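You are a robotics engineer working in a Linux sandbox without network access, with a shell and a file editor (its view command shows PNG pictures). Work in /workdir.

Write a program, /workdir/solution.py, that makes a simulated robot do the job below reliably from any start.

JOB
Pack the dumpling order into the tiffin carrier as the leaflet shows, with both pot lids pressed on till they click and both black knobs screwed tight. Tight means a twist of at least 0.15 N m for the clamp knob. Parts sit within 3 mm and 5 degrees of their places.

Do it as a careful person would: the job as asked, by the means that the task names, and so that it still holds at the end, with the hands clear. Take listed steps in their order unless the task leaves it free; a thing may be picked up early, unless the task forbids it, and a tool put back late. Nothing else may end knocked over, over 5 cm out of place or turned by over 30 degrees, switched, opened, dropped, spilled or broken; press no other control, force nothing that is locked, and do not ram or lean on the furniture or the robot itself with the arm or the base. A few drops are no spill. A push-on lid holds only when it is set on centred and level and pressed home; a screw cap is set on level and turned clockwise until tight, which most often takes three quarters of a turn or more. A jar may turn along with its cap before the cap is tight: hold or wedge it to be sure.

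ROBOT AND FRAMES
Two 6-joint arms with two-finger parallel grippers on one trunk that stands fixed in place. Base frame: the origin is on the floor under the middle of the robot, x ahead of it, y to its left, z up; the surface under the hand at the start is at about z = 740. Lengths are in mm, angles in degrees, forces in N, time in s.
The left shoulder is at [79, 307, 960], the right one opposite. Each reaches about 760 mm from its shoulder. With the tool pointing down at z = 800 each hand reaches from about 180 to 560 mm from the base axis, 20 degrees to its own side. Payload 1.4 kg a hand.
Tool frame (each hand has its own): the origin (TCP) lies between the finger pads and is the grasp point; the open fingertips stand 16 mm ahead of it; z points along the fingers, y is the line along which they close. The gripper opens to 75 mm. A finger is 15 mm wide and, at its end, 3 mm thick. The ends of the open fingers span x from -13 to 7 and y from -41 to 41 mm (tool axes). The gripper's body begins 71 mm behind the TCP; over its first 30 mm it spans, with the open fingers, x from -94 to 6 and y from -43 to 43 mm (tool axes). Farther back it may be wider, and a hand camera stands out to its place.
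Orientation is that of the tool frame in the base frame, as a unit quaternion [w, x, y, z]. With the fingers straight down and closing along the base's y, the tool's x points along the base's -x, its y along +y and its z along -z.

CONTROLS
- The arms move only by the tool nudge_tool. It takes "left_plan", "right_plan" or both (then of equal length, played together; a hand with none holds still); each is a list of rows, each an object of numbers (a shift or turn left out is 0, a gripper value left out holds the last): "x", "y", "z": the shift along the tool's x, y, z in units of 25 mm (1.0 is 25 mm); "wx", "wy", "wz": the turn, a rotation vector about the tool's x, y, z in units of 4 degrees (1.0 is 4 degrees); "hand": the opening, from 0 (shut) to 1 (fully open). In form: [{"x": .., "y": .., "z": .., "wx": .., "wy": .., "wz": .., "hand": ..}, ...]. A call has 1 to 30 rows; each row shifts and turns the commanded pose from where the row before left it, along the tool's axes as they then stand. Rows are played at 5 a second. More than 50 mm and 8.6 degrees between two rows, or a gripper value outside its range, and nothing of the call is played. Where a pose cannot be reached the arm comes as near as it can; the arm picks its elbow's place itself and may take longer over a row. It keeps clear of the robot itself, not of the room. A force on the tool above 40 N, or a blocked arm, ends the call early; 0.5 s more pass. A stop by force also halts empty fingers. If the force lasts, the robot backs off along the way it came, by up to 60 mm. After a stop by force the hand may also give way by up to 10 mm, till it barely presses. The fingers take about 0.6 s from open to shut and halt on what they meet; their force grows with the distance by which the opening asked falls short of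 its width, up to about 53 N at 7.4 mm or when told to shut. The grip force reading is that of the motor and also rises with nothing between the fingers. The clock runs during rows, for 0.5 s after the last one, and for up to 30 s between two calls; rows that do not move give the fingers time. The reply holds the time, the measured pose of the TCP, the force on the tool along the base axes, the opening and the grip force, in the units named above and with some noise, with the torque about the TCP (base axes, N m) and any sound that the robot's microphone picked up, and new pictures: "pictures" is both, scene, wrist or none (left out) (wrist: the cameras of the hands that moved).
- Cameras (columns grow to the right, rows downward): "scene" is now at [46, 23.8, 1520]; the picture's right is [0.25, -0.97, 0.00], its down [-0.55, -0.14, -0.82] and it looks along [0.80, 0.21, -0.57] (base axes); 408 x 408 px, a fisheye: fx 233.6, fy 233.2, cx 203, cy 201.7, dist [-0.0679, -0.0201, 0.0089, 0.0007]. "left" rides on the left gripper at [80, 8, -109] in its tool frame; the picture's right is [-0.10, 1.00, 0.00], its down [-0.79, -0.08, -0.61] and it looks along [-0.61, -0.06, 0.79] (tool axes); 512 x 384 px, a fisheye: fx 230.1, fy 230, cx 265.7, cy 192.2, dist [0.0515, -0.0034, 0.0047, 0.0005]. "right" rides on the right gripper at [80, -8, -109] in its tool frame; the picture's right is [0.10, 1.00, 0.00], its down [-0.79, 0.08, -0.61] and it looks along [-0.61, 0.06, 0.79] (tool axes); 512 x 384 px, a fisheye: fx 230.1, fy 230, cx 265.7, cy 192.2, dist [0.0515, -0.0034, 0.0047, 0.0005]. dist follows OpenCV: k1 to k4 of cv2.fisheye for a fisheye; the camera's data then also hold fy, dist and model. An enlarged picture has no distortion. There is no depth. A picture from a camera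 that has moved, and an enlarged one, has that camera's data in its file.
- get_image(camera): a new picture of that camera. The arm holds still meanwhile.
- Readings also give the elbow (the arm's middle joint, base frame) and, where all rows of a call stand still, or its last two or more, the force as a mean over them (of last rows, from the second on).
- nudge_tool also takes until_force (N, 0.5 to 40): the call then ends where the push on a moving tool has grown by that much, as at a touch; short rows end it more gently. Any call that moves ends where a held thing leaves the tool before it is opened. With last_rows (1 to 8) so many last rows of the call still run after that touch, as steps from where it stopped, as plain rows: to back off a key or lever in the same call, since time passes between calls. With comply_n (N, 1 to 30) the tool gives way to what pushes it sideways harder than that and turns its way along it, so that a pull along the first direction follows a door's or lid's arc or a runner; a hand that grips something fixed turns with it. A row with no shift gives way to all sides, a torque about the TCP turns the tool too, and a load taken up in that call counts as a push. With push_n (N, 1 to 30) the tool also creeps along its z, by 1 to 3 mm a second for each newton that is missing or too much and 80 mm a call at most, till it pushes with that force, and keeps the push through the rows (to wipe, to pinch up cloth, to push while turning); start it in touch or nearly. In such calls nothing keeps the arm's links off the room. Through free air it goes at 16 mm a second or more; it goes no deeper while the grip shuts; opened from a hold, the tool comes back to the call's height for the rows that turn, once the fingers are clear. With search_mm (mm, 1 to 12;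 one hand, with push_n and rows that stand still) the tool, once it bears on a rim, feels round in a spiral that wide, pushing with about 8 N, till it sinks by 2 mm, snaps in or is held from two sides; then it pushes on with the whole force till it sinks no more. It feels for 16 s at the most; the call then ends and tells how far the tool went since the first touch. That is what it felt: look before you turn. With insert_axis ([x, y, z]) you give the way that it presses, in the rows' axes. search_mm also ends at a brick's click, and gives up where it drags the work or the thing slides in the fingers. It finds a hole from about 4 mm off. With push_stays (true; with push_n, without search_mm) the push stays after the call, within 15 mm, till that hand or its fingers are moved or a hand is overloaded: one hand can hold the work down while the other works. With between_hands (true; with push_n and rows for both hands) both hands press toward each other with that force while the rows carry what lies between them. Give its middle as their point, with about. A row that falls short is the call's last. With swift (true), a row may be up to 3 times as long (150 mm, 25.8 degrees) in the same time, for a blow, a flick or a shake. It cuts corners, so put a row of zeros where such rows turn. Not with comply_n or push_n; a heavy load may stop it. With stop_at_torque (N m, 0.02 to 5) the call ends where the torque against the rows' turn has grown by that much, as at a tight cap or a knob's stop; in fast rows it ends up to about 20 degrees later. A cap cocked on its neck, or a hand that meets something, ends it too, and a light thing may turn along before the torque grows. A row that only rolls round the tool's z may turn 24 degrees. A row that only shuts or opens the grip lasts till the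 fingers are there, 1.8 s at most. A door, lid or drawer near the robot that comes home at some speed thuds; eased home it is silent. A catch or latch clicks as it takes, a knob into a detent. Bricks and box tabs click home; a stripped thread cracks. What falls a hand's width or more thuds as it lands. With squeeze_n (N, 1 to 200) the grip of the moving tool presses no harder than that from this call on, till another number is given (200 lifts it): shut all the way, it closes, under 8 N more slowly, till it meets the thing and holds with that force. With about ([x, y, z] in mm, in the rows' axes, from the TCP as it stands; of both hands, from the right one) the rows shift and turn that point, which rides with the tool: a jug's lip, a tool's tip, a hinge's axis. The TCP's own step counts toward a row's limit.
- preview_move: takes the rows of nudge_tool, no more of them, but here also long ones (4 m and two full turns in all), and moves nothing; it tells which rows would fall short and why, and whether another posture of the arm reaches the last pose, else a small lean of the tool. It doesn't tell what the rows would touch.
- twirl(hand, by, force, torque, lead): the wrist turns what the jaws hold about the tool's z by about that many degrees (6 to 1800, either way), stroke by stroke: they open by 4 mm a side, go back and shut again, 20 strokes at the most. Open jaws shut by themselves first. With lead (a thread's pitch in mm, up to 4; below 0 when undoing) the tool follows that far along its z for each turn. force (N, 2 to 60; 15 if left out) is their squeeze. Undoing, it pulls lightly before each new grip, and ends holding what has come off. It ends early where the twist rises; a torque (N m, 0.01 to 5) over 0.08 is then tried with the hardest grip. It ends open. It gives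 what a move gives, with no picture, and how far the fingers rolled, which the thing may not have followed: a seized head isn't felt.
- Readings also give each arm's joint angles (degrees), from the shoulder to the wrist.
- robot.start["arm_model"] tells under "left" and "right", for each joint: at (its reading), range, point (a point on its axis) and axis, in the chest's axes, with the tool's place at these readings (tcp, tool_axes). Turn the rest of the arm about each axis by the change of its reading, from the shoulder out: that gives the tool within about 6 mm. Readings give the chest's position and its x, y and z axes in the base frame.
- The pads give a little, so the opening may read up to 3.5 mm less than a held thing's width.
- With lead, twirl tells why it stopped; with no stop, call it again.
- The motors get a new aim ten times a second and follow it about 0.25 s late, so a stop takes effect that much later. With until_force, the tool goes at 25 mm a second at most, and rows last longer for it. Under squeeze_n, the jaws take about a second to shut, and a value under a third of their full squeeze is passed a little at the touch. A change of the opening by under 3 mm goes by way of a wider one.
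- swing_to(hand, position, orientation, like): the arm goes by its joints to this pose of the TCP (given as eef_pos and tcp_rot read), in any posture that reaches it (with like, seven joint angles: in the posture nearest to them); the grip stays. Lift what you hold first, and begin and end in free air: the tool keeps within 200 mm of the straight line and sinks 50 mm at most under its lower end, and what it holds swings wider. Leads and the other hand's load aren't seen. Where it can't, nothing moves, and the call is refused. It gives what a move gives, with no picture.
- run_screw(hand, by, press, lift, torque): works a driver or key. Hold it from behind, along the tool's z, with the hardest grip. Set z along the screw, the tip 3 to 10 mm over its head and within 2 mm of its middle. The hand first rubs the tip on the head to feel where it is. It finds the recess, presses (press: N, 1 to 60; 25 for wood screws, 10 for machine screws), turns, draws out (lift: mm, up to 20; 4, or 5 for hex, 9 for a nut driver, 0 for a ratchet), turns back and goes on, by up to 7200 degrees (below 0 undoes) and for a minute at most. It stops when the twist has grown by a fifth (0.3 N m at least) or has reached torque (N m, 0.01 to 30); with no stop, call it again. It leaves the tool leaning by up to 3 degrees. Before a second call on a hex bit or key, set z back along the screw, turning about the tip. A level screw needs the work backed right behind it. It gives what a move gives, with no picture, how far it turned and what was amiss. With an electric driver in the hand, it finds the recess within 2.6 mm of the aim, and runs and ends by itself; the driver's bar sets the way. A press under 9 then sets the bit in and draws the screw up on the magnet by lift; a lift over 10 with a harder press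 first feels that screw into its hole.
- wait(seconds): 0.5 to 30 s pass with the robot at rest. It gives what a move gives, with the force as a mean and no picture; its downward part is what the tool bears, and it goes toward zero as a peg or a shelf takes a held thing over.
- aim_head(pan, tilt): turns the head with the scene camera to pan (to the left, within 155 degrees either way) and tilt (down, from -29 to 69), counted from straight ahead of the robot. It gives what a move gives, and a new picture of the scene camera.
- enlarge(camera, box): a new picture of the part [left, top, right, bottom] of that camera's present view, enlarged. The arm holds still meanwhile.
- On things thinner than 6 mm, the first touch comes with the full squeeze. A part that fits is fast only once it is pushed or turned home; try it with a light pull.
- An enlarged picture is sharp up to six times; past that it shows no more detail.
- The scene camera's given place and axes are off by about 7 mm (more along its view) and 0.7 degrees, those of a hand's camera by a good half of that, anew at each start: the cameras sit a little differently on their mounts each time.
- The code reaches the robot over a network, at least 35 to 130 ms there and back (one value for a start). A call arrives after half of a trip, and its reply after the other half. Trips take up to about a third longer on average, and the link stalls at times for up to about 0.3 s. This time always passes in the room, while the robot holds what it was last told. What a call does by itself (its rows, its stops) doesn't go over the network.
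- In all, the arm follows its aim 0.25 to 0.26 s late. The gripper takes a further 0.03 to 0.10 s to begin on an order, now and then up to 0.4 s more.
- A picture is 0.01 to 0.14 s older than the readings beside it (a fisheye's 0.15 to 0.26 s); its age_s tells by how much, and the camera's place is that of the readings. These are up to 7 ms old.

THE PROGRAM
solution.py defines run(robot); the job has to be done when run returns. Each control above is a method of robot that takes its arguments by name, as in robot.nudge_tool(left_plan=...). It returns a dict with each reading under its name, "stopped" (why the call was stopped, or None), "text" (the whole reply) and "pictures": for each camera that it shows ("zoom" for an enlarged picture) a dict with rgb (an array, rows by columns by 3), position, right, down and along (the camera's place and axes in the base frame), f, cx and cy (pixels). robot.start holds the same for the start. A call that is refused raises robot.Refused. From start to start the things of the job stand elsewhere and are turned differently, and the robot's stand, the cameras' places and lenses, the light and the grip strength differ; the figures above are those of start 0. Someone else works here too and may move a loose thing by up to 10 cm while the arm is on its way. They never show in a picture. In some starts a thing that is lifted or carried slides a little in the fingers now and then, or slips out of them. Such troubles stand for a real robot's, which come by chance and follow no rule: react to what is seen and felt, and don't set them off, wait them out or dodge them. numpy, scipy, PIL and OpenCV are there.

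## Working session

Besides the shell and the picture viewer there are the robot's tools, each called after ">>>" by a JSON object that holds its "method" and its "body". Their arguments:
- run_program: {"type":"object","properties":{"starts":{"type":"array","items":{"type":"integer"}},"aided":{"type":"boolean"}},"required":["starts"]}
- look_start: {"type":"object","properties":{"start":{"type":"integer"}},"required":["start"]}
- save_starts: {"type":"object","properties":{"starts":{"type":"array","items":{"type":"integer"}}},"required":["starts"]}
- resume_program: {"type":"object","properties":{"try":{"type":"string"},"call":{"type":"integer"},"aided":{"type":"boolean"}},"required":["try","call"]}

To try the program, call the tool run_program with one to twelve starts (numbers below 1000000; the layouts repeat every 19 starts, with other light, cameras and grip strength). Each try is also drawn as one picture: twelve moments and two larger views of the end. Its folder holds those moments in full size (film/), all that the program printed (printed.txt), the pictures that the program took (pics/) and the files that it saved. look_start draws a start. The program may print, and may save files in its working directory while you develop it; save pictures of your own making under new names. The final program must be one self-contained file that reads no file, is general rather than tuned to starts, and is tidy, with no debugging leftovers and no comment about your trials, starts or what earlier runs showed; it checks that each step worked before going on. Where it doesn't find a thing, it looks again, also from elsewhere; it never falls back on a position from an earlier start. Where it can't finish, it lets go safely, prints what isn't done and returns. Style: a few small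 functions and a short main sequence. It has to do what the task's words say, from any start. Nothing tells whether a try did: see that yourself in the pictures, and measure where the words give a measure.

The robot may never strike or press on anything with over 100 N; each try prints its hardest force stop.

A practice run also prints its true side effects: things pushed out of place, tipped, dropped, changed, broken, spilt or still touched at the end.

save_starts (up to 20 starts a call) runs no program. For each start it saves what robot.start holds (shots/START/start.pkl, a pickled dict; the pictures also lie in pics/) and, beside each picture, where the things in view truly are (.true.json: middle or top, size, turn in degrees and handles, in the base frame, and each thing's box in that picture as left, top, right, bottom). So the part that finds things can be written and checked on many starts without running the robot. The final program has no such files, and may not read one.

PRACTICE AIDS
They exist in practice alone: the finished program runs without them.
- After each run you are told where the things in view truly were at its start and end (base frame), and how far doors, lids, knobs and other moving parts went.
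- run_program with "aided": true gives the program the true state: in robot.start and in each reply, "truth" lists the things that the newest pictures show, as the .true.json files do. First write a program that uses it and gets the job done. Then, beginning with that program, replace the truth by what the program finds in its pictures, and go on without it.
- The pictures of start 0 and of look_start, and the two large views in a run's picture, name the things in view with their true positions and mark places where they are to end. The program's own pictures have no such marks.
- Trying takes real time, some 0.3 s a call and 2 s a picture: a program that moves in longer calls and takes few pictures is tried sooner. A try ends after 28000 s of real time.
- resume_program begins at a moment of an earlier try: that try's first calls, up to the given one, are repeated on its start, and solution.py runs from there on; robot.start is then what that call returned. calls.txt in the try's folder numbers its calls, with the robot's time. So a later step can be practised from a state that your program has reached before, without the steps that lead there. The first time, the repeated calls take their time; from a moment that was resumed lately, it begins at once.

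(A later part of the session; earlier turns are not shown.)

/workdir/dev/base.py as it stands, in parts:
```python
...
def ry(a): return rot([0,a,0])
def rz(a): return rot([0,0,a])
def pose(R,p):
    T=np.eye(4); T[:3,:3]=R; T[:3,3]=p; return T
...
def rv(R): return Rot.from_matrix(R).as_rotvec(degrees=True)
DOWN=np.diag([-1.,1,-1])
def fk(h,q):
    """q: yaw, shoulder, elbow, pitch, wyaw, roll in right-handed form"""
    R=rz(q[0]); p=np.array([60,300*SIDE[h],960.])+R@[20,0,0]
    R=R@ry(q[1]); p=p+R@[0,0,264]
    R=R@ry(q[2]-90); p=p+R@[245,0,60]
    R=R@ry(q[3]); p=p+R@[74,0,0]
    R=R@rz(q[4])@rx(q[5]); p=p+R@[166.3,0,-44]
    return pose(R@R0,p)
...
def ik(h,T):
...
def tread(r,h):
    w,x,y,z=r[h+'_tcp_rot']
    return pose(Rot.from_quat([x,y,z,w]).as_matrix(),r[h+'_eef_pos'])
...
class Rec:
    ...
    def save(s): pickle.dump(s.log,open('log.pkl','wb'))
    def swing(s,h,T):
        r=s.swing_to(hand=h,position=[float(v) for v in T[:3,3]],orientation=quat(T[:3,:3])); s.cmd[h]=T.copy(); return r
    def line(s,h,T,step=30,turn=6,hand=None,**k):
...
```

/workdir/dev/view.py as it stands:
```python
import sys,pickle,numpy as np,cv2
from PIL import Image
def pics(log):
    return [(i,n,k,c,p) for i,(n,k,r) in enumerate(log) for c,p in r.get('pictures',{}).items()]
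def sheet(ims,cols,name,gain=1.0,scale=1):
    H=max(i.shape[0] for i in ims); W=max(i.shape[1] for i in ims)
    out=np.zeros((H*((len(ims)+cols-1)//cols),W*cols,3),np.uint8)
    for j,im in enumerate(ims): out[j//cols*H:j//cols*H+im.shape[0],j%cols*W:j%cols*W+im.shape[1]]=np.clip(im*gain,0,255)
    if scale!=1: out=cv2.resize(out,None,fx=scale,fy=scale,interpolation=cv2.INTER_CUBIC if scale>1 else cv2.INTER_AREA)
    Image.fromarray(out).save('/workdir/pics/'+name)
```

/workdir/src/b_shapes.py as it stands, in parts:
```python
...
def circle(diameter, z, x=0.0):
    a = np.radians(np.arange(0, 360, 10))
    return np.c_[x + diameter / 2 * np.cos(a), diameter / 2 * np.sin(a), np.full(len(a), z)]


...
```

View /workdir/start0/pics/000_scene.png

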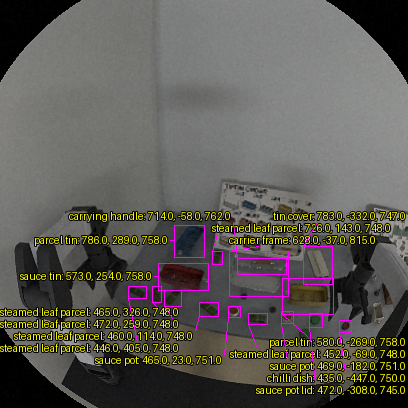

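```bash
cd /workdir; ls -t pics | head -40; cat dev/fing.py; cat dev/ba.py; python3 -c "
import json,glob
print(open(glob.glob('shots/0/pics/*scene.true.json')[0]).read()[:3000])"
```

```text
a.png
b.png
all.png
from ba import *
import base
from scipy.spatial import cKDTree
F=dict(x0=-1,x1=6,t=2.5,z1=16,kx0=-17,kx1=6,kt=8.5,y0=0,ky0=0,ox=-8)
def fshape(F,w):
    d=type('d',(),F); s=Shape(); s.corners=np.zeros((8,3))
    pts=np.array([(d.x0,d.y0,d.z1),(d.x1,d.y0,d.z1),(d.x1,d.t,d.z1),(d.x0,d.t,d.z1),(d.kx0,d.ky0,-8),(d.kx1,d.ky0,-8),(d.kx1,d.kt,-8),(d.ox,d.kt,-8)])
    for k in (-1,1): s.contour((pts+(0,w/2,0))*(1,k,1),'dark')
    s.edges=s.edges[s.edges[:,2]>-7]
    if w<5: s.edges=s.edges[(abs(s.edges[:,1])>w/2+1)|(s.edges[:,2]>15.9)]
    return s
G=[]
def add(pic,r,h,cam=None,w=None):
    if cam is None:
        hand=Thing('hand',np.eye(4)); cam=Thing('cam',inv(base.tread(r,h))@camera_pose(r['pictures'][h]),hand); cam.nom=cam.T.copy(); cam.h=h
    G.append((View(pic,cam),cam,w if w is not None else r[h+'_gripper_width'])); return cam
cams={}
for s in range(19):
    r=pickle.load(open(f'/workdir/shots/{s}/start.pkl','rb'))
    for h in ('left','right'): cams[s,h]=add(r['pictures'][h],r,h)
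for s in (0,5,17):
    L=pickle.load(open(f'/workdir/runs/008_start{s}/log.pkl','rb')); n=0
    for nm,k,r in L:
        if nm=='enlarge' and k['box']==[160,20,370,230]:
            n+=1
            if n%4==0: add(r['pictures']['zoom'],None,k['camera'],cams[s,k['camera']],74.9)
L=pickle.load(open(f'/workdir/runs/007_start0/log.pkl','rb'))
for nm,k,r in L:
    if 'right_gripper_width' in r: w=r['right_gripper_width']
    if nm=='enlarge' and k['box']==[180,110,350,260]: add(r['pictures']['zoom'],None,'right',cams[0,'right'],w); print(w)
f=Thing('f',np.eye(4))
def fitcams(span):
    for c in cams.values():
        vs=[g for g in G if g[1] is c and g[2]>70]; f.shape=fshape(F,74.9); c.s=fit([g[0] for g in vs],[f],[],{c:[4,4,4,0,0,0]},span)[f][0]
fitcams(10); fitcams(4)
names=list(F); cl=list(cams.values())
for it in range(8):
    N=len(names)+3*len(cl); H=np.diag([1/1.5**2]*len(names)+[1/2.5**2]*3*len(cl)); b=np.zeros(N)
    for i,c in enumerate(cl): b[len(names)+3*i:][:3]=-(c.at-c.nom[:3,3])/2.5**2
    for v,c,w in G:
        f.shape=fshape(F,w); p,n,l=v.edges(f,[]); o,cc,sc=v.match(p,n,l,2.5 if it<4 else 1.2); J=np.zeros((len(p),N)); i=len(names)+3*cl.index(c); J[:,i:i+3]=-n
        for j,nm in enumerate(names):
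            f.shape=fshape({**F,nm:F[nm]+.3},w); p2,n2,_=v.edges(f,[]); d,k=cKDTree(np.c_[p2,n2*5]).query(np.c_[p,n*5]); J[:,j]=np.clip(((p2[k]-p)*n).sum(1)/.3,-1,1)*(d<3)
        W=cc/.3**2/(1+(o/.6)**2)**2*.3; H+=J.T*W@J; b+=J.T@(W*o)
    x=np.linalg.solve(H,b)
    for j,nm in enumerate(names): F[nm]+=x[j]
    for i,c in enumerate(cl): c.T=shifted(c.T,x[len(names)+3*i:][:3])
print({k:round(float(v),1) for k,v in F.items()})
fitcams(2)
for h in ('left','right'):
    d=np.array([c.at-c.nom[:3,3] for c in cl if c.h==h]); print(h,d.mean(0),d.std(0),np.array([c.s for c in cl if c.h==h]))
pickle.dump({k:c.at-c.nom[:3,3] for k,c in cams.items()},open('/tmp/mounts.pkl','wb'))
for s in (0,17,5): print(s,[cams[s,h].at-cams[s,h].nom[:3,3] for h in ('left','right')])
ims=[]
for g in (G[-2],G[-1],G[-7]):
    f.shape=fshape(F,g[2]); ims.append(overlay(g[0],[f],[],1.5,160)[150:600])
sheet(ims,2,'a.png')
from load import *
import base, load
from scipy.spatial import cKDTree
from scipy import sparse
D=dict(rod=96,rodtop=151,rodd=6,tipd=3,tiph=3,pl=212,pw=80,pr=30,pz=3,tl=169,tw=83,tr=14,tb=.3,rl=167.2,rw=81.2,rr=13,rz=34.6,rho=1.4,eyed=18,eyet=30,eyeb=27,hole=8,
 cl=167.2,cw=81.2,cr=13,cz=3,col=170,cow=84,cor=14,coz=3,ceye=18,cet=3,chole=8,sw=9,st=3,gd=14,gl=36,gz=35,heye=20,hhole=8,
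 pl0=62,pw0=20,pl1=67,pw1=27,pl2=68,pw2=28,pl3=66,pw3=26,pl4=56,pw4=16,pz4=16,potd=38,potz=10,pott=22,potf=34,sauce=35,saucez=21,dishd=35,dishf=27,dishz=9,disht=20,lid0=43,lid1=45,lidt=10,lidm=8.5,lid2=44,
 kd=24,kh=14,kz=5,kt=15,khole=6)
import os
if os.path.exists('/workdir/dev/dims.json'): D.update(json.load(open('/workdir/dev/dims.json')))
BLK={k:v for k,v in SHAPES.items()}
def mk(kind,D):
    d=type('d',(),D); s=Shape(BLK[kind].period); s.blocks=BLK[kind].blocks; s.corners=BLK[kind].corners
    def eyes(dia,lo,hi,hole):
        for x in (-d.rod,d.rod):
            s.contour(turned((dia,lo),(dia,hi),x=x),'light'); s.ring(circle(hole,hi,x),'light',-1)
        s.edges=s.edges[~((s.edges[:,14]==LOOKS.index('light'))&(abs(s.edges[:,0])>86)&(abs(s.edges[:,0])<91.5)&(abs(s.edges[:,1])<9.5)&(s.edges[:,13]==0))]
    if 'tin' in kind:
        c=kind.split()[0]; s.contour(np.vstack([outline(d.tl,d.tw,d.tr,z) for z in (d.tb,34)]),c,below=30)
        rim=outline(d.rl,d.rw,d.rr,d.rz); s.ring(rim,c,1,-d.rho).ring(rim,'dark',1,d.rho); eyes(d.eyed,d.eyeb,d.eyet,d.hole)
    if kind=='frame':
        s.ring(outline(d.pl,d.pw,d.pr,d.pz),'light')
        for x in (-d.rod,d.rod): s.contour(turned((d.rodd,3),(d.rodd,d.rodtop-d.tiph),(d.tipd,d.rodtop),x=x),'any')
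    if kind=='cover':
        s.ring(outline(d.cl,d.cw,d.cr,d.cz),'light').contour(np.vstack([outline(d.col,d.cow,d.cor,z) for z in (0.5,d.coz)]),'dark'); eyes(d.ceye,0,d.cet,d.chole)
    if kind=='handle':
        s.ring(outline(172,2*d.sw,.5,d.st,steps=2),'light'); s.edges=s.edges[abs(s.edges[:,3])>.9]
        s.contour(turned((d.gd,-d.gl),(d.gd,d.gl))[:,::-1]+(0,0,d.gz),'wood'); eyes(d.heye,0,d.st,d.hhole)
    if kind=='parcel':
        s.contour(np.vstack([outline(*l,steps=3) for l in [(d.pl0,d.pw0,3,0),(d.pl1,d.pw1,3,4),(d.pl2,d.pw2,3,8),(d.pl3,d.pw3,3,12),(d.pl4,d.pw4,3,d.pz4)]]),'leaf')
    if kind=='pot': s.contour(turned((d.potf,0),(d.potd,d.potz),(d.potd,d.pott)),'any').ring(circle(d.sauce,d.saucez),'sauce')
    if kind=='dish': s.contour(turned((d.dishf,0),(d.dishd,d.dishz),(d.dishd,d.disht)),'navy')
    if kind=='lid': s.contour(turned((d.lid0,0),(d.lid1,d.lidm),(d.lid2,d.lidt)),'green')
    if kind=='knob': s.contour(turned((d.kh,0),(d.kd,d.kz),(d.kd,d.kt)),'dark').ring(circle(d.khole,d.kt),'dark')
    return s
BLK['pot'].blocks=Shape().block(turned((33,0),(37,10),(37,19.5))).blocks
def setshapes(data):
    for k in SHAPES: SHAPES[k]=mk(k,D)
    for things,g in data.values():
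        for t in things: t.shape=SHAPES[t.kind]
def score(s):
    a=np.array(list(s.values())); return (a[:,0]*a[:,1]).sum()/max(1,a[:,1].sum())
def add_knobs(things,groups):
    v=groups[0][2]; found=[]
    for view in v:
        dark=(view.rgb.max(-1)<.62)&(np.ptp(view.rgb,axis=-1)<.08); dark=ndimage.binary_opening(dark,iterations=8); lab,n=ndimage.label(dark)
        for i in range(1,n+1):
            if 600<(lab==i).sum()<2000:
                vv,u=ndimage.center_of_mass(lab==i); d=view.camera.T[:3,:3]@np.r_[((u,vv)-view.centre)/view.f,1]; p=view.camera.at+d*(750-view.camera.at[2])/d[2]
                if abs(p[1])<330 and all(np.linalg.norm(p-t.at)>25 for t in things):
                    t=Thing('knob',flat(p[0],p[1],740)); s=fit(v,[t],things,{t:[5,5,0,0,0,0]},4); print('knob',t.at,s[t]); things.append(t)
if __name__=='__main__':
    data=pickle.load(open('/tmp/groups.pkl','rb')); setshapes(data)
    for run,(things,groups) in data.items():
        add_knobs(things,groups)
        groups[:]=[g for g in groups if g[3] is None or abs(g[3]['q']-base.ik(g[3]['h'],g[3]['cmd'])[0]).max()<6]
        for h in ('left','right'):
            G=[g for g in groups[1:] if g[3]['h']==h]
            sc=np.array([score(fit(g[2],things,things+[g[1]],{},1)) for g in G]); best=np.argsort(-sc)[:4]
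            dq=np.median([base.ik(h,G[i][1].T)[0]-G[i][3]['q'] for i in best],0); print(run,h,dq)
            for g in G:
                g[1].T=base.fk(h,g[3]['q']+dq); fit(g[2][:1],things,things+[g[1]],{g[1]:[8,8,8,3,3,3]},16); g[3]['s']=score(fit(g[2],things,things+[g[1]],{g[1]:[8,8,8,4,4,4]},4))
            print(np.array([g[3]['s'] for g in G]))
    pickle.dump(data,open('/tmp/groups2.pkl','wb'))
{"time_s": 0.0, "things": [{"name": "carrier frame", "centre": [628.0, -37.0, 815.0], "size": [212.0, 80.0, 151.0], "yaw": -92.0, "tilt": 0, "foot_top_z": [740.0, 891.0], "box": [229, 251, 288, 296]}, {"name": "parcel tin", "centre": [786.0, 289.0, 758.0], "size": [210.0, 84.0, 36.0], "yaw": 171.0, "tilt": 0, "foot_top_z": [740.0, 776.0], "box": [174, 225, 204, 257]}, {"name": "steamed leaf parcel", "centre": [465.0, 326.0, 748.0], "size": [68.0, 28.0, 17.0], "yaw": 20.0, "tilt": 0, "foot_top_z": [740.0, 757.0], "box": [152, 286, 161, 302]}, {"name": "steamed leaf parcel", "centre": [472.0, 259.0, 748.0], "size": [68.0, 28.0, 17.0], "yaw": -16.0, "tilt": 0, "foot_top_z": [740.0, 757.0], "box": [164, 290, 181, 306]}, {"name": "steamed leaf parcel", "centre": [460.0, 114.0, 748.0], "size": [68.0, 28.0, 17.0], "yaw": 62.0, "tilt": 0, "foot_top_z": [740.0, 757.0], "box": [199, 302, 218, 316]}, {"name": "parcel tin", "centre": [580.0, -269.0, 758.0], "size": [210.0, 84.0, 36.0], "yaw": -89.0, "tilt": 0, "foot_top_z": [740.0, 776.0], "box": [282, 278, 333, 314]}, {"name": "steamed leaf parcel", "centre": [446.0, 405.0, 748.0], "size": [68.0, 28.0, 17.0], "yaw": 81.0, "tilt": 0, "foot_top_z": [740.0, 757.0], "box": [128, 286, 146, 298]}, {"name": "steamed leaf parcel", "centre": [726.0, 143.0, 748.0], "size": [68.0, 28.0, 17.0], "yaw": 178.0, "tilt": 0, "foot_top_z": [740.0, 757.0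], "box": [212, 251, 222, 264]}, {"name": "steamed leaf parcel", "centre": [452.0, -69.0, 748.0], "size": [68.0, 28.0, 17.0], "yaw": -87.0, "tilt": 0, "foot_top_z": [740.0, 757.0], "box": [248, 313, 267, 324]}, {"name": "sauce tin", "centre": [573.0, 254.0, 758.0], "size": [210.0, 84.0, 36.0], "yaw": -90.0, "tilt": 0, "foot_top_z": [740.0, 776.0], "box": [158, 263, 208, 290]}, {"name": "sauce pot", "centre": [465.0, 23.0, 751.0], "size": [38.0, 38.0, 22.0], "yaw": 1.0, "tilt": 0, "foot_top_z": [740.0, 762.0], "box": [228, 306, 240, 317]}, {"name": "sauce pot", "centre": [469.0, -182.0, 751.0], "size": [38.0, 38.0, 22.0], "yaw": 17.0, "tilt": 0, "foot_top_z": [740.0, 762.0], "box": [281, 311, 293, 323]}, {"name": "chilli dish", "centre": [435.0, -447.0, 750.0], "size": [35.0, 35.0, 20.0], "yaw": 111.0, "tilt": 0, "foot_top_z": [740.0, 760.0], "box": [339, 320, 351, 332]}, {"name": "tin cover", "centre": [783.0, -332.0, 747.0], "size": [210.0, 84.0, 14.0], "yaw": -166.0, "tilt": 0, "foot_top_z": [740.0, 754.0], "box": [303, 246, 332, 284]}, {"name": "carrying handle", "centre": [714.0, -58.0, 762.0], "size": [212.0, 20.0, 44.0], "yaw": -87.0, "tilt": 0, "foot_top_z": [740.0, 784.0], "box": [237, 258, 286, 274]}, {"name": "sauce pot lid", "centre": [472.0, -308.0, 745.0], "size": [45.0, 45.0, 10.0], "yaw": -81.0, "tilt": 0, "foot_top_z": [740.0, 750.0], "box": [309, 313, 322, 327]}]}
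```

```bash
cd /workdir; cat dev/rect.py; cat solution.py; python3 - <<'E'
import pickle,sys
sys.path.insert(0,'dev')
from view import *
for run in ('003_start0','006_start0','008_start0'):
    try:
        L=pickle.load(open(f'runs/{run}/log.pkl','rb'))
        print(run,[(i,n[:4],c,k.get('box')) for i,n,k,c,p in pics(L)][:30])
    except Exception as e: print(run,e)
E
ls runs/003_start0 runs/003_start0/pics | head -40
```

```text
from base import *
from view import *
def rect(pic,c,yaw,z,W,H,s=4,grid=True):
    xs,ys=np.meshgrid(np.arange(-W*s//2,W*s//2)/s,-np.arange(-H*s//2,H*s//2)/s)
    P=np.stack([xs,ys,0*xs],-1)@rz(yaw).T+[c[0],c[1],z]
    uv=project(pic,P).astype(np.float32)
    im=cv2.remap(pic['rgb'],uv[...,0],uv[...,1],cv2.INTER_CUBIC)
    im=np.clip(im*1.6,0,255).astype(np.uint8)
    if grid:
        for x in range(-W//20*10+10,W//2,10):
            cv2.line(im,(int(x*s+W*s//2),0),(int(x*s+W*s//2),12 if x%50 else 24),(255,0,255),1)
        for y in range(-H//20*10+10,H//2,10):
            cv2.line(im,(0,int(y*s+H*s//2)),(12 if y%50 else 24,int(y*s+H*s//2)),(255,0,255),1)
    return im
import sys; sys.path.insert(0,'/workdir/dev')
from base import *
def run(robot):
    R=Rec(robot); rng=np.random.default_rng(1)
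    R.swing('right',pose(rz(-40)@DOWN,[220,-500,1000])); R.swing('left',pose(rz(30)@DOWN,[220,450,1000]))
    r=R.aim_head(pan=0,tilt=55); pic=r['pictures']['scene']; truth=r['truth']
    for x in (450,690):
        for y in (-420,-210,0,210,420): R.zoom('scene',pic,[x,y,750],38)
    fr=[t for t in truth if 'frame' in t['name']][0]['centre']
    for h,s in SIDE.items():
        n=0; R.swing(h,pose(DOWN,[400,300*s,930]))
        while n<16:
            p=np.array([rng.uniform(380,620),s*rng.uniform(0,420),rng.uniform(825,900)])
            if abs(p[1]-fr[1])<230 and p[0]>fr[0]-150: p[2]=930
            az=np.degrees(np.arctan2(p[1]-300*s,p[0]-60))
            T=pose(rz(az+rng.uniform(-95,95))@ry(-rng.uniform(0,30))@DOWN,p)
            q,m=ik(h,T)
            if m<8 or abs(q[3])>84 or abs(q[5])>110: continue
            n+=1
            A=R.cmd[h].copy(); A[2,3]=max(A[2,3],930); B=T.copy(); B[2,3]=930
            try:
                R.line(h,A); R.swing(h,B)
            except R.Refused as e:
                print('refused',e); continue
            R.line(h,T)
            r=R.get_image(camera=h); r['cmd']=T; p=r['pictures'][h]
            c=[t for t in truth if 60<project(p,t['centre'])[0]<450 and 30<project(p,t['centre'])[1]<200 and np.linalg.norm(t['centre']-p['position'])<330]
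            R.enlarge(camera=h,box=[160,20,370,230])
            for t in [c[i] for i in rng.permutation(len(c))[:1]]:
                R.zoom(h,p,t['centre'],max(45,230*t['size'][0]*.65/np.linalg.norm(t['centre']-p['position'])))
        A=R.cmd[h].copy(); A[2,3]=960; R.line(h,A)
        R.swing(h,pose(rz(35*s)@DOWN,[220,460*s,1000]))
    R.save()
003_start0 [Errno 2] No such file or directory: 'runs/003_start0/log.pkl'
006_start0 [(0, 'star', 'scene', None), (0, 'star', 'right', None), (0, 'star', 'left', None), (3, 'aim_', 'scene', None), (4, 'enla', 'zoom', [178, 141, 246, 209]), (5, 'enla', 'zoom', [106, 124, 174, 192]), (6, 'enla', 'zoom', [84, 185, 152, 253]), (7, 'enla', 'zoom', [101, 184, 169, 252]), (8, 'enla', 'zoom', [138, 187, 206, 255]), (9, 'enla', 'zoom', [235, 160, 303, 228]), (10, 'enla', 'zoom', [66, 189, 134, 257]), (11, 'enla', 'zoom', [136, 135, 204, 203]), (12, 'enla', 'zoom', [187, 189, 255, 257]), (13, 'enla', 'zoom', [105, 161, 173, 229]), (14, 'enla', 'zoom', [162, 186, 230, 254]), (15, 'enla', 'zoom', [217, 185, 285, 253]), (16, 'enla', 'zoom', [281, 191, 349, 259]), (17, 'enla', 'zoom', [239, 127, 307, 195]), (18, 'enla', 'zoom', [182, 134, 250, 202]), (19, 'enla', 'zoom', [248, 184, 316, 252]), (21, 'nudg', 'right', None), (22, 'enla', 'zoom', [170, 100, 362, 244]), (23, 'enla', 'zoom', [100, 60, 292, 204]), (24, 'enla', 'zoom', [240, 60, 432, 204]), (25, 'enla', 'zoom', [230, 137, 330, 237]), (28, 'nudg', 'right', None), (29, 'enla', 'zoom', [170, 100, 362, 244]), (30, 'enla', 'zoom', [100, 60, 292, 204]), (31, 'enla', 'zoom', [240, 60, 432, 204]), (32, 'enla', 'zoom', [192, 113, 292, 213])]
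008_start0 [(0, 'star', 'scene', None), (0, 'star', 'right', None), (0, 'star', 'left', None), (3, 'aim_', 'scene', None), (4, 'enla', 'zoom', [270, 184, 346, 260]), (5, 'enla', 'zoom', [221, 185, 297, 261]), (6, 'enla', 'zoom', [164, 186, 240, 262]), (7, 'enla', 'zoom', [108, 185, 184, 261]), (8, 'enla', 'zoom', [59, 184, 135, 260]), (9, 'enla', 'zoom', [257, 138, 333, 214]), (10, 'enla', 'zoom', [213, 137, 289, 213]), (11, 'enla', 'zoom', [164, 136, 240, 212]), (12, 'enla', 'zoom', [116, 137, 192, 213]), (13, 'enla', 'zoom', [72, 138, 148, 214]), (18, 'get_', 'left', None), (19, 'enla', 'zoom', [160, 20, 370, 230]), (20, 'enla', 'zoom', [279, 89, 370, 157]), (24, 'get_', 'left', None), (25, 'enla', 'zoom', [160, 20, 370, 230]), (26, 'enla', 'zoom', [172, 36, 262, 103]), (30, 'get_', 'left', None), (31, 'enla', 'zoom', [160, 20, 370, 230]), (32, 'enla', 'zoom', [241, 107, 331, 174]), (36, 'get_', 'left', None), (37, 'enla', 'zoom', [160, 20, 370, 230]), (38, 'enla', 'zoom', [215, 72, 305, 140]), (42, 'get_', 'left', None), (43, 'enla', 'zoom', [160, 20, 370, 230]), (44, 'enla', 'zoom', [196, 100, 286, 168]), (48, 'get_', 'left', None)]
runs/003_start0:
calls.txt
film
film.png
head.png
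pics
printed.txt
solution.py

runs/003_start0/pics:
000_left.json
000_left.png
000_right.json
000_right.png
000_scene.json
000_scene.png
001_scene.json
001_scene.png
002_zoom.json
002_zoom.png
003_zoom.json
003_zoom.png
004_zoom.json
004_zoom.png
005_zoom.json
005_zoom.png
```

```bash
cd /workdir; python3 - <<'E'
import pickle,sys
sys.path.insert(0,'dev')
from view import *
L=pickle.load(open(f'runs/008_start0/log.pkl','rb'))
P=pics(L)
z=[p['rgb'] for i,n,k,c,p in P[4:14]]
sheet(z[5:][::-1]+z[:5][::-1],5,'a.png',1.5,0.9)
E
ls runs/003_start0/pics
```

```text
000_left.json
000_left.png
000_right.json
000_right.png
000_scene.json
000_scene.png
001_scene.json
001_scene.png
002_zoom.json
002_zoom.png
003_zoom.json
003_zoom.png
004_zoom.json
004_zoom.png
005_zoom.json
005_zoom.png
```

View /workdir/pics/a.png

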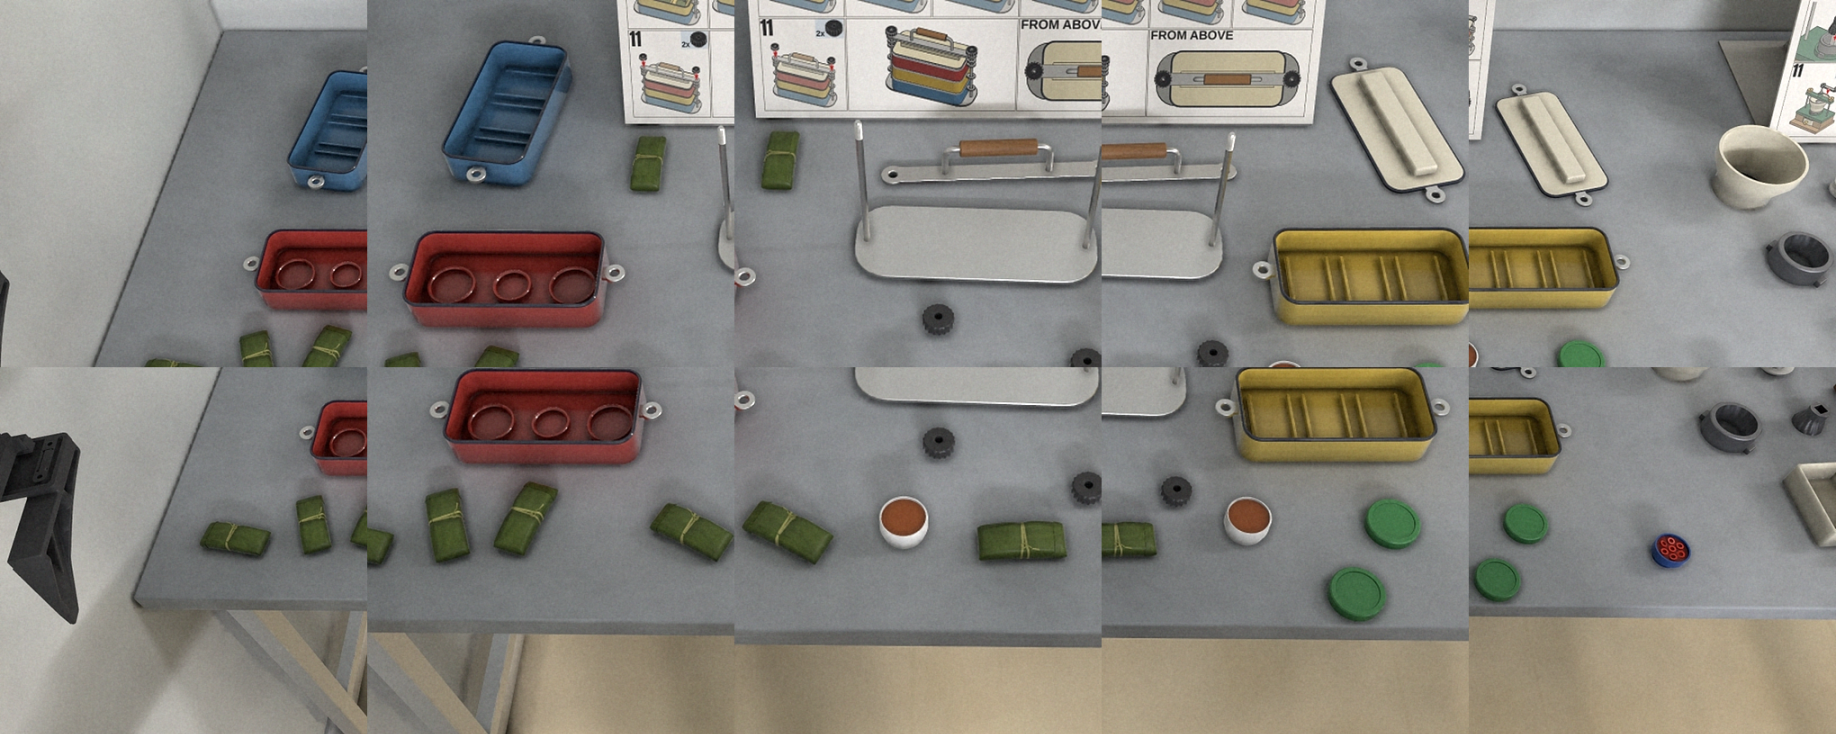

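View /workdir/runs/003_start0/pics/002_zoom.png

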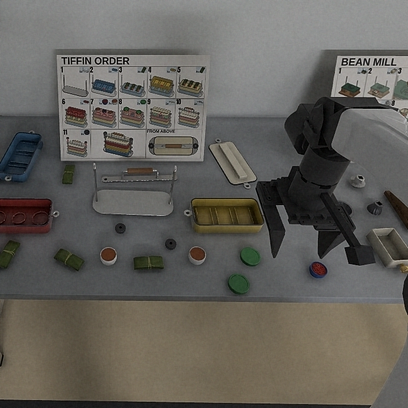

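```bash
cd /workdir; cat > solution.py <<'E'
import sys; sys.path.insert(0,'/workdir/dev')
from base import *
def run(robot):
    R=Rec(robot); rng=np.random.default_rng(1); out=[]
    h='right'
    for T0 in (pose(rz(10)@DOWN,[450,-280,860]),pose(rz(100)@ry(-8)@DOWN,[440,-120,930])):
        R.swing(h,T0); q0=ik(h,T0)[0]
        seq=list(np.arange(0,2.1,.25))+list(np.arange(2,-2.1,-.25))+list(np.arange(-2,0.1,.25))
        for s in seq:
            q=q0+s*np.array([1,1,-1,1,1,1]); r=R.line(h,fk(h,q)); out.append(('ramp',q,ik(h,tread(r,h))[0],r[h+'_wrist_force']))
        r=R.wait(seconds=2); out.append(('wait',q,ik(h,tread(r,h))[0],r[h+'_wrist_force']))
        for i in range(20):
            q=q0+rng.uniform(-1,1,6)*(4 if i<10 else 1); r=R.line(h,fk(h,q),step=8); out.append(('rand',q,ik(h,tread(r,h))[0],r[h+'_wrist_force']))
    T=pose(rz(10)@DOWN,[400,-230,790]); R.swing(h,pose(rz(10)@DOWN,[400,-230,860])); r=R.line(h,T,hand=0)
    def show(n,r): print(n,tread(r,h)[:3,3],rv(tread(r,h)[:3,:3]@T[:3,:3].T),r[h+'_wrist_force'],r['stopped'])
    show('above',r)
    r=R.nudge_tool(right_plan=[{'z':.2}]*12,until_force=4); show('touch',r); print(r['text'])
    r=R.nudge_tool(right_plan=[{}]*3,pictures='both'); show('still',r)
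    R.enlarge(camera=h,box=[180,110,350,260])
    for i in range(8):
        r=R.nudge_tool(right_plan=[{'z':-.08}]); show('up2',r)
    for i in range(14):
        r=R.nudge_tool(right_plan=[{'z':.08}]); show('down2',r)
    r=R.nudge_tool(right_plan=[{'z':-1}]*2); show('up50',r)
    pickle.dump(out,open('out.pkl','wb')); R.save()
E
```

```text
(no output)
```

>>> {"method": "run_program", "body": {"starts": [0], "aided": true}}

```text
start 0: the program ran to its end; ended at 145 s after 142 calls; force stops 0; side effects: none; picture: runs/009_start0/film.png
truly, at the start (base frame, mm): carrier frame middle [628.0, -37.0, 815.0], turned -92.0 degrees; parcel tin middle [786.0, 289.0, 758.0], turned 171.0 degrees; steamed leaf parcel middle [465.0, 326.0, 748.0], turned 20.0 degrees; steamed leaf parcel middle [472.0, 259.0, 748.0], turned -16.0 degrees; steamed leaf parcel middle [460.0, 114.0, 748.0], turned 62.0 degrees; parcel tin middle [580.0, -269.0, 758.0], turned -89.0 degrees; steamed leaf parcel middle [446.0, 405.0, 748.0], turned 81.0 degrees; steamed leaf parcel middle [726.0, 143.0, 748.0], turned 178.0 degrees; steamed leaf parcel middle [452.0, -69.0, 748.0], turned -87.0 degrees; sauce tin middle [573.0, 254.0, 758.0], turned -90.0 degrees; sauce pot middle [465.0, 23.0, 751.0], turned 1.0 degrees; sauce pot middle [469.0, -182.0, 751.0], turned 17.0 degrees; chilli dish middle [435.0, -447.0, 750.0], turned 111.0 degrees; tin cover middle [783.0, -332.0, 747.0], turned -166.0 degrees; carrying handle middle [714.0, -58.0, 762.0], turned -87.0 degrees; sauce pot lid middle [472.0, -308.0, 745.0], turned -81.0 degrees
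truly, at the end (base frame, mm): carrier frame middle [628.0, -37.0, 815.0], turned -92.0 degrees; parcel tin middle [786.0, 289.0, 758.0], turned 171.0 degrees; steamed leaf parcel middle [465.0, 326.0, 748.0], turned 20.0 degrees; steamed leaf parcel middle [472.0, 259.0, 748.0], turned -16.0 degrees; steamed leaf parcel middle [460.0, 114.0, 748.0], turned 62.0 degrees; parcel tin middle [580.0, -269.0, 758.0], turned -89.0 degrees; steamed leaf parcel middle [446.0, 405.0, 748.0], turned 81.0 degrees; steamed leaf parcel middle [726.0, 143.0, 748.0], turned 178.0 degrees; steamed leaf parcel middle [452.0, -69.0, 748.0], turned -87.0 degrees; sauce tin middle [573.0, 254.0, 758.0], turned -90.0 degrees; sauce pot middle [465.0, 23.0, 751.0], turned 1.0 degrees; sauce pot middle [469.0, -182.0, 751.0], turned 17.0 degrees; chilli dish middle [435.0, -447.0, 750.0], turned 111.0 degrees; tin cover middle [783.0, -332.0, 747.0], turned -166.0 degrees; carrying handle middle [714.0, -58.0, 762.0], turned -87.0 degrees; sauce pot lid middle [472.0, -308.0, 745.0], turned -81.0 degrees
ue: [-0.02, 0.0, -0.03]
left_gripper_width: 74.9
left_gripper_force: 0.1
left_joint angles: [-21.0, 5.8, 0.0, 102.8, 71.3, 90.8, -21.0]
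left_elbow: [104.0, 317.0, 1223.0]
right_eef_pos: [401.5, -230.2, 755.3]
right_tcp_rot: [-0.001, -0.089, 0.996, 0.001]
right_wrist_force: [0.5, -0.4, -0.6]
right_torque: [0.01, 0.01, -0.02]
right_gripper_width: 0.0
right_gripper_force: 35.0
right_joint angles: [11.3, 42.3, 0.0, 100.8, 37.0, 89.9, 1.2]
right_elbow: [254.0, -261.0, 1154.9]
right joints allow a turn about the tool's z of: [120.0, -120.0]
chest position: [0.0, -0.0, 959.9]
chest axes: [[1.0, 0.0, 0.0], [0.0, 1.0, 0.0], [0.0, 0.0, 1.0]]
head pan, tilt: [14.5, 34.5]
stopped in row 10 (right hand): the force on the tool changed by as much as was asked; the commanded pose now lies on the row's line, as far along as the tool got
still [ 401.6 -230.3  755. ] [0.11 0.01 0.21] [0.2, 0.3, 0.5] None
up2 [ 401.4 -229.9  755.3] [0.11 0.01 0.21] [0.4, -0.6, -0.2] None
up2 [ 401.1 -230.1  755.7] [0.1  0.12 0.21] [0.7, 0.5, -0.2] None
up2 [ 399.5 -230.2  757.8] [0.08 0.35 0.21] [0.0, 0.0, -0.6] None
up2 [ 399.7 -230.   760. ] [0.08 0.35 0.21] [0.4, -0.4, -1.3] None
up2 [ 399.4 -229.8  761.6] [0.08 0.35 0.1 ] [0.3, 0.5, -1.0] None
up2 [ 399.7 -230.2  763.7] [0.09 0.24 0.1 ] [-1.4, 0.1, -0.1] None
up2 [ 399.5 -230.4  765.3] [0.09 0.24 0.1 ] [1.3, -0.4, -0.4] None
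up2 [ 399.2 -231.8  767.3] [-0.04  0.46 -0.13] [1.7, 0.7, -0.9] None
down2 [ 399.  -230.8  766.9] [-0.04  0.46 -0.02] [-1.1, -0.1, 0.1] None
down2 [ 399.8 -230.6  766.5] [0.08 0.35 0.1 ] [-1.2, 0.6, -0.1] None
down2 [ 400.4 -230.3  766.2] [0.1  0.12 0.1 ] [0.1, -0.2, -0.4] None
down2 [ 402.3 -230.5  765.2] [ 0.13 -0.22 -0.02] [-1.3, -0.2, 1.2] None
down2 [ 401.6 -229.8  762.5] [ 0.12 -0.1   0.1 ] [-0.3, 0.5, 0.2] None
down2 [ 401.2 -230.1  760.6] [ 0.12 -0.1   0.1 ] [-1.0, 0.6, 0.3] None
down2 [ 400.1 -229.8  758.5] [ 0.12 -0.1   0.1 ] [0.1, -0.7, 0.4] None
down2 [ 400.9 -230.1  757. ] [ 0.13 -0.22  0.1 ] [-0.1, -0.5, 0.3] None
down2 [ 400.9 -230.1  754.8] [ 0.13 -0.22  0.1 ] [0.1, -0.1, 0.8] None
down2 [ 401.  -229.7  754.5] [ 0.15 -0.45  0.1 ] [-0.8, -0.4, 2.5] None
down2 [ 401.1 -230.   754.3] [ 0.15 -0.45  0.1 ] [-0.4, -0.8, 2.5] None
down2 [ 401.6 -230.   754.1] [ 0.15 -0.45  0.1 ] [0.1, 0.0, 4.6] None
down2 [ 401.7 -230.1  753.9] [ 0.15 -0.45  0.1 ] [-0.7, 0.2, 3.4] None
down2 [ 401.8 -229.9  753.6] [ 0.13 -0.22  0.1 ] [-2.0, -0.6, 5.0] None
up50 [ 395.7 -232.3  788. ] [-0.06  0.69 -0.02] [0.1, -0.1, -0.8] None
```

```bash
cd /workdir; head -c 1500 runs/009_start0/printed.txt; python3 - <<'E'
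import pickle,numpy as np
import matplotlib; matplotlib.use('Agg')
import matplotlib.pyplot as plt
o=pickle.load(open('runs/009_start0/out.pkl','rb'))
c=np.array([x[1] for x in o]); r=np.array([x[2] for x in o])
fig,ax=plt.subplots(6,1,figsize=(16,12))
for j in range(6):
    base=np.where(np.arange(len(c))<len(c)//2,c[0,j],c[len(c)//2,j])
    ax[j].plot(c[:,j]-base,'.-'); ax[j].plot(r[:,j]-base,'.-'); ax[j].grid()
plt.tight_layout(); plt.savefig('pics/a.png',dpi=90)
E
```

```text
above [ 401.8 -230.4  792.5] [ 0.14 -0.33  0.21] [-1.7, -0.3, 0.7] None
touch [ 401.5 -230.2  755.3] [0.1  0.12 0.21] [0.5, -0.4, -0.6] stopped in row 10 (right hand): the force on the tool changed by as much as was asked; the commanded pose now lies on the row's line, as far along as the tool got
time: 124.3
left_eef_pos: [293.3, 409.2, 961.0]
left_tcp_rot: [-0.003, -0.001, 1.0, 0.006]
left_wrist_force: [-0.7, 0.3, -0.9]
left_torque: [-0.02, 0.0, -0.03]
left_gripper_width: 74.9
left_gripper_force: 0.1
left_joint angles: [-21.0, 5.8, 0.0, 102.8, 71.3, 90.8, -21.0]
left_elbow: [104.0, 317.0, 1223.0]
right_eef_pos: [401.5, -230.2, 755.3]
right_tcp_rot: [-0.001, -0.089, 0.996, 0.001]
right_wrist_force: [0.5, -0.4, -0.6]
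right_torque: [0.01, 0.01, -0.02]
right_gripper_width: 0.0
right_gripper_force: 35.0
right_joint angles: [11.3, 42.3, 0.0, 100.8, 37.0, 89.9, 1.2]
right_elbow: [254.0, -261.0, 1154.9]
right joints allow a turn about the tool's z of: [120.0, -120.0]
chest position: [0.0, -0.0, 959.9]
chest axes: [[1.0, 0.0, 0.0], [0.0, 1.0, 0.0], [0.0, 0.0, 1.0]]
head pan, tilt: [14.5, 34.5]
stopped in row 10 (right hand): the force on the tool changed by as much as was asked; the commanded pose now lies on the row's line, as far along as the tool got
still [ 401.6 -230.3  755. ] [0.11 0.01 0.21] [0.2, 0.3, 0.5] None
up2 [ 401.4 -229.9  755.3] [0.11 0.01 0.21] [0.4, -0.6, -0.2] None
up2 [ 401.1 -230.1  755.7] [0.1  0.12 0.21] [0.7, 0.5, -0.2] None
up2 [ 399.5 -230.2  757.8] [0.08 Traceback (most recent call last):
  File "<stdin>", line 2, in <module>
ModuleNotFoundError: No module named 'matplotlib'
```

```bash
cd /workdir; cat >> dev/view.py <<'E'
def plot(panels,name,W=1400,H=170):
    """panels: list of lists of 1-d arrays"""
    cols=[(0,0,255),(255,120,0),(0,160,0),(200,0,0),(150,0,200),(0,0,0)]; out=[]
    for p in panels:
        im=np.full((H,W,3),255,np.uint8); lo=min(np.min(a) for a in p); hi=max(np.max(a) for a in p)+1e-9
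        Y=lambda v:int(H-8-(v-lo)/(hi-lo)*(H-16))
        if lo<0<hi: cv2.line(im,(0,Y(0)),(W,Y(0)),(190,190,190))
        for a,c in zip(p,cols):
            pts=np.array([(int(50+i*(W-60)/max(1,len(a)-1)),Y(v)) for i,v in enumerate(a)]); cv2.polylines(im,[pts],False,c,1,cv2.LINE_AA)
            for q in pts: cv2.circle(im,tuple(int(x) for x in q),2,c,-1)
        cv2.putText(im,'%.1f'%hi,(0,14),0,.45,(0,0,0)); cv2.putText(im,'%.1f'%lo,(0,H-4),0,.45,(0,0,0)); im[-1]=0; out.append(im)
    Image.fromarray(np.vstack(out)).save('/workdir/pics/'+name)
E
python3 - <<'E'
import pickle,numpy as np,sys
sys.path.insert(0,'dev')
from view import *
o=pickle.load(open('runs/009_start0/out.pkl','rb'))
c=np.array([x[1] for x in o]); r=np.array([x[2] for x in o])
P=[]
for j in range(6):
    base=np.where(np.arange(len(c))<len(c)//2,c[0,j],c[len(c)//2,j])
    P.append([c[:,j]-base,r[:,j]-base,r[:,j]-c[:,j]])
plot(P,'a.png')
E
```

```text
(no output)
```

View /workdir/pics/a.png

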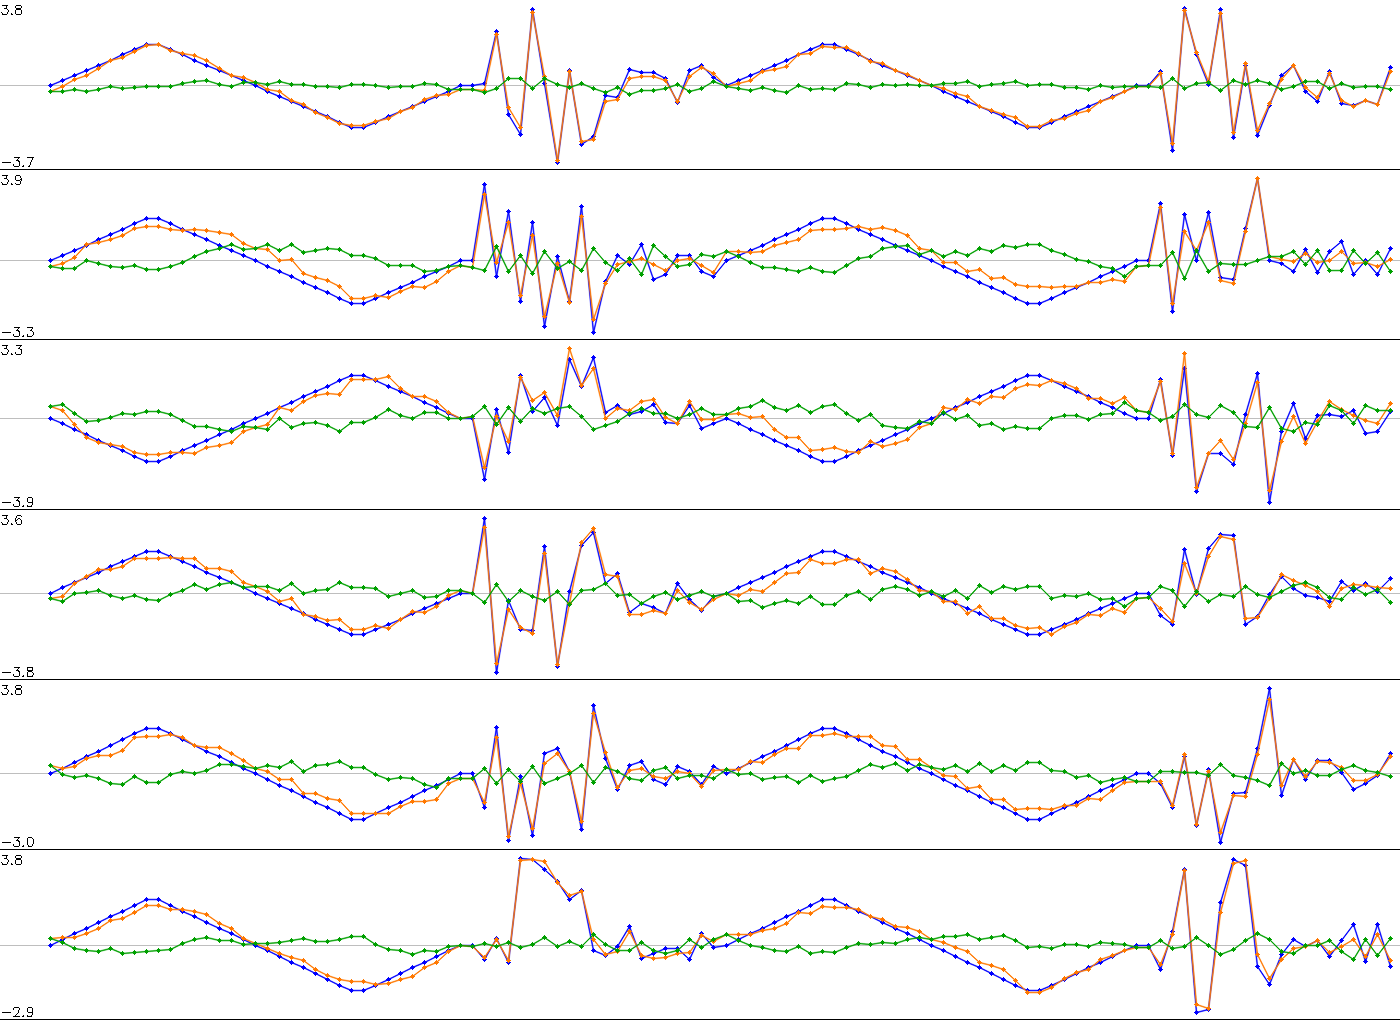

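```bash
cd /workdir/dev; ls -la /tmp/*.pkl; cat t3.py; sed -n 1,63p ba2.py | cut -c1-220 | tail -25
```

```text
-rw-r--r-- 1 agent agent 860142977 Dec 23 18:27 /tmp/groups.pkl
-rw-r--r-- 1 agent agent 854681249 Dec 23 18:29 /tmp/groups2.pkl
-rw-r--r-- 1 agent agent 854715432 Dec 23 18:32 /tmp/groups3.pkl
-rw-r--r-- 1 agent agent      2413 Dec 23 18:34 /tmp/mounts.pkl
from ba import *
from scipy.optimize import least_squares
data=pickle.load(open('/tmp/groups3.pkl','rb')); setshapes(data)
def grav(h,q):
    # lever arms of distal links about each joint
    a=np.radians(q); p1=a[1]; p2=a[1]+a[2]-np.pi/2; p3=p2+a[3]
    w=np.cos(p3)*(74+100*np.cos(a[4])); f=245*np.cos(p2)+60*np.sin(p2); u=264*np.sin(p1)
    return np.array([(u*1.5+f*1.2+w*.6)/600,(f*1.2+w*.6)/400,w/170])
for run,(things,groups) in data.items():
    for h in ('left','right'):
        G=[g for g in groups[1:] if g[3]['h']==h and g[3]['s']>.5]
        for mode in (0,1,2):
            def res(x):
                out=[]
                for g in G:
                    q=g[3]['q']+x[:6]
                    if mode>0: q=q+np.r_[0,x[12:15]*grav(h,q),0,0]
                    if mode>1: q=q+x[15:21]*np.tanh((g[3]['q']-base.ik(h,g[3]['cmd'])[0])/.3)
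                    T=base.fk(h,q)@pose(x[6:9],rot(x[9:12])); out.append(gap(T,g[1].T)*[1,1,1,4,4,4])
                return np.r_[np.ravel(out),x[6:9]/4,x[9:12]/.4,x[12:]/1]
            s=least_squares(res,np.zeros(21)); r=s.fun[:6*len(G)].reshape(-1,6)/[1,1,1,4,4,4]
            print(run,h,mode,s.x[:[12,15,21][mode]].round(1).tolist(),'rms',r.std(0))
best={}
for run,(things,groups) in data.items():
    for g in groups[1:]:
        if g[3]['s']<.5: continue
        for v in g[2][1:]:
            for t in things:
                if v.shows(apply(t.T,t.shape.corners),0).all() and len(v.edges(t,things+[g[1]])[0])>.8*len(v.edges(t,[t])[0]):
                    s=v.f[0]/np.linalg.norm(t.at-v.camera.at)
                    if s>best.get(t.kind,[0])[0]: best[t.kind]=(s,v,things,g[1],t)
ims=[]
for k in ['red tin','cover','handle','knob','pot','parcel']:
    s,v,things,hand,t=best[k]; im=overlay(v,things,things+[hand],2); uv=v.pixels(apply(t.T,t.shape.corners))*2
    c=(uv.min(0)+uv.max(0))/2; r=max(np.ptp(uv,axis=0).max()/2+15,120); x,y=np.clip(c-r,0,None).astype(int)
    crop=np.zeros((int(2*r),int(2*r),3),np.uint8); p=im[y:y+int(2*r),x:x+int(2*r)]; crop[:p.shape[0],:p.shape[1]]=p
    ims.append(cv2.resize(crop,(560,560))[::-1,::-1])
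sheet(ims,3,'a.png')
                        d,j=cKDTree(np.c_[p2,n2*5,l2*9]).query(np.c_[p,n*5,l*9])
                        mid=unit(n+n2[j]); ex.append(np.clip(((p2[j]-p)*mid).sum(1)/.3,-1.2,1.2)*(d<4)); cols.append(idx[nn])
                    t.shape=sh
                    J=np.column_stack([J]+ex); noise=np.hypot(.35/sc,.15)
                    rows.append((cols,J)); off.append(o); wt.append(c/noise**2/(1+(o/np.hypot(noise,span*.25))**2)**2*.1); kinds.append((t.kind,(c*(abs(o)<2*np.hypot(.35/sc,.2)+.2)).sum(),len(o)))
    H=np.diag(np.array(prior)); b=np.zeros(N)
    for (cols,J),o,w in zip(rows,off,wt):
        H[np.ix_(cols,cols)]+=J.T*w@J; b[cols]+=J.T@(w*o)
    x=np.linalg.solve(H,b); sd=np.sqrt(np.diag(np.linalg.inv(H)))
    for n in names: D[n]=float(D[n]+np.clip(x[idx[n]],-1.5,1.5))
    for key in upd:
        i=idx[key]
        if isinstance(key,tuple):
            for things,groups in [data[key[0]]]:
                for g in groups:
                    for v in g[2]:
                        if getattr(v,'key',None)==key:
                            v.lens=getattr(v,'lens',0)+x[i:i+5]; v.centre=v.centre+x[i+2:i+4]*v.f[0]/230; v.f=v.f*(1+.01*x[i])*(1,1+.01*x[i+1]); last=v
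                            if v.dist is not None: v.dist=v.dist+[x[i+4],0,0,0]
            if it==len(eval(sys.argv[2]))-1: print(key,last.lens.round(3).tolist())
        else: key.T=shifted(key.T,x[i:i+3],x[i+3:i+6])
    setshapes(data)
    print(it,{k:round(sum(a for kk,a,b in kinds if kk==k)/sum(b for kk,a,b in kinds if kk==k),2).item() for k in SHAPES},flush=True)
print({n:round(D[n],1) for n in names})
json.dump(D,open('/workdir/dev/dims.json','w')); pickle.dump(data,open('/tmp/groups3.pkl','wb'))
```

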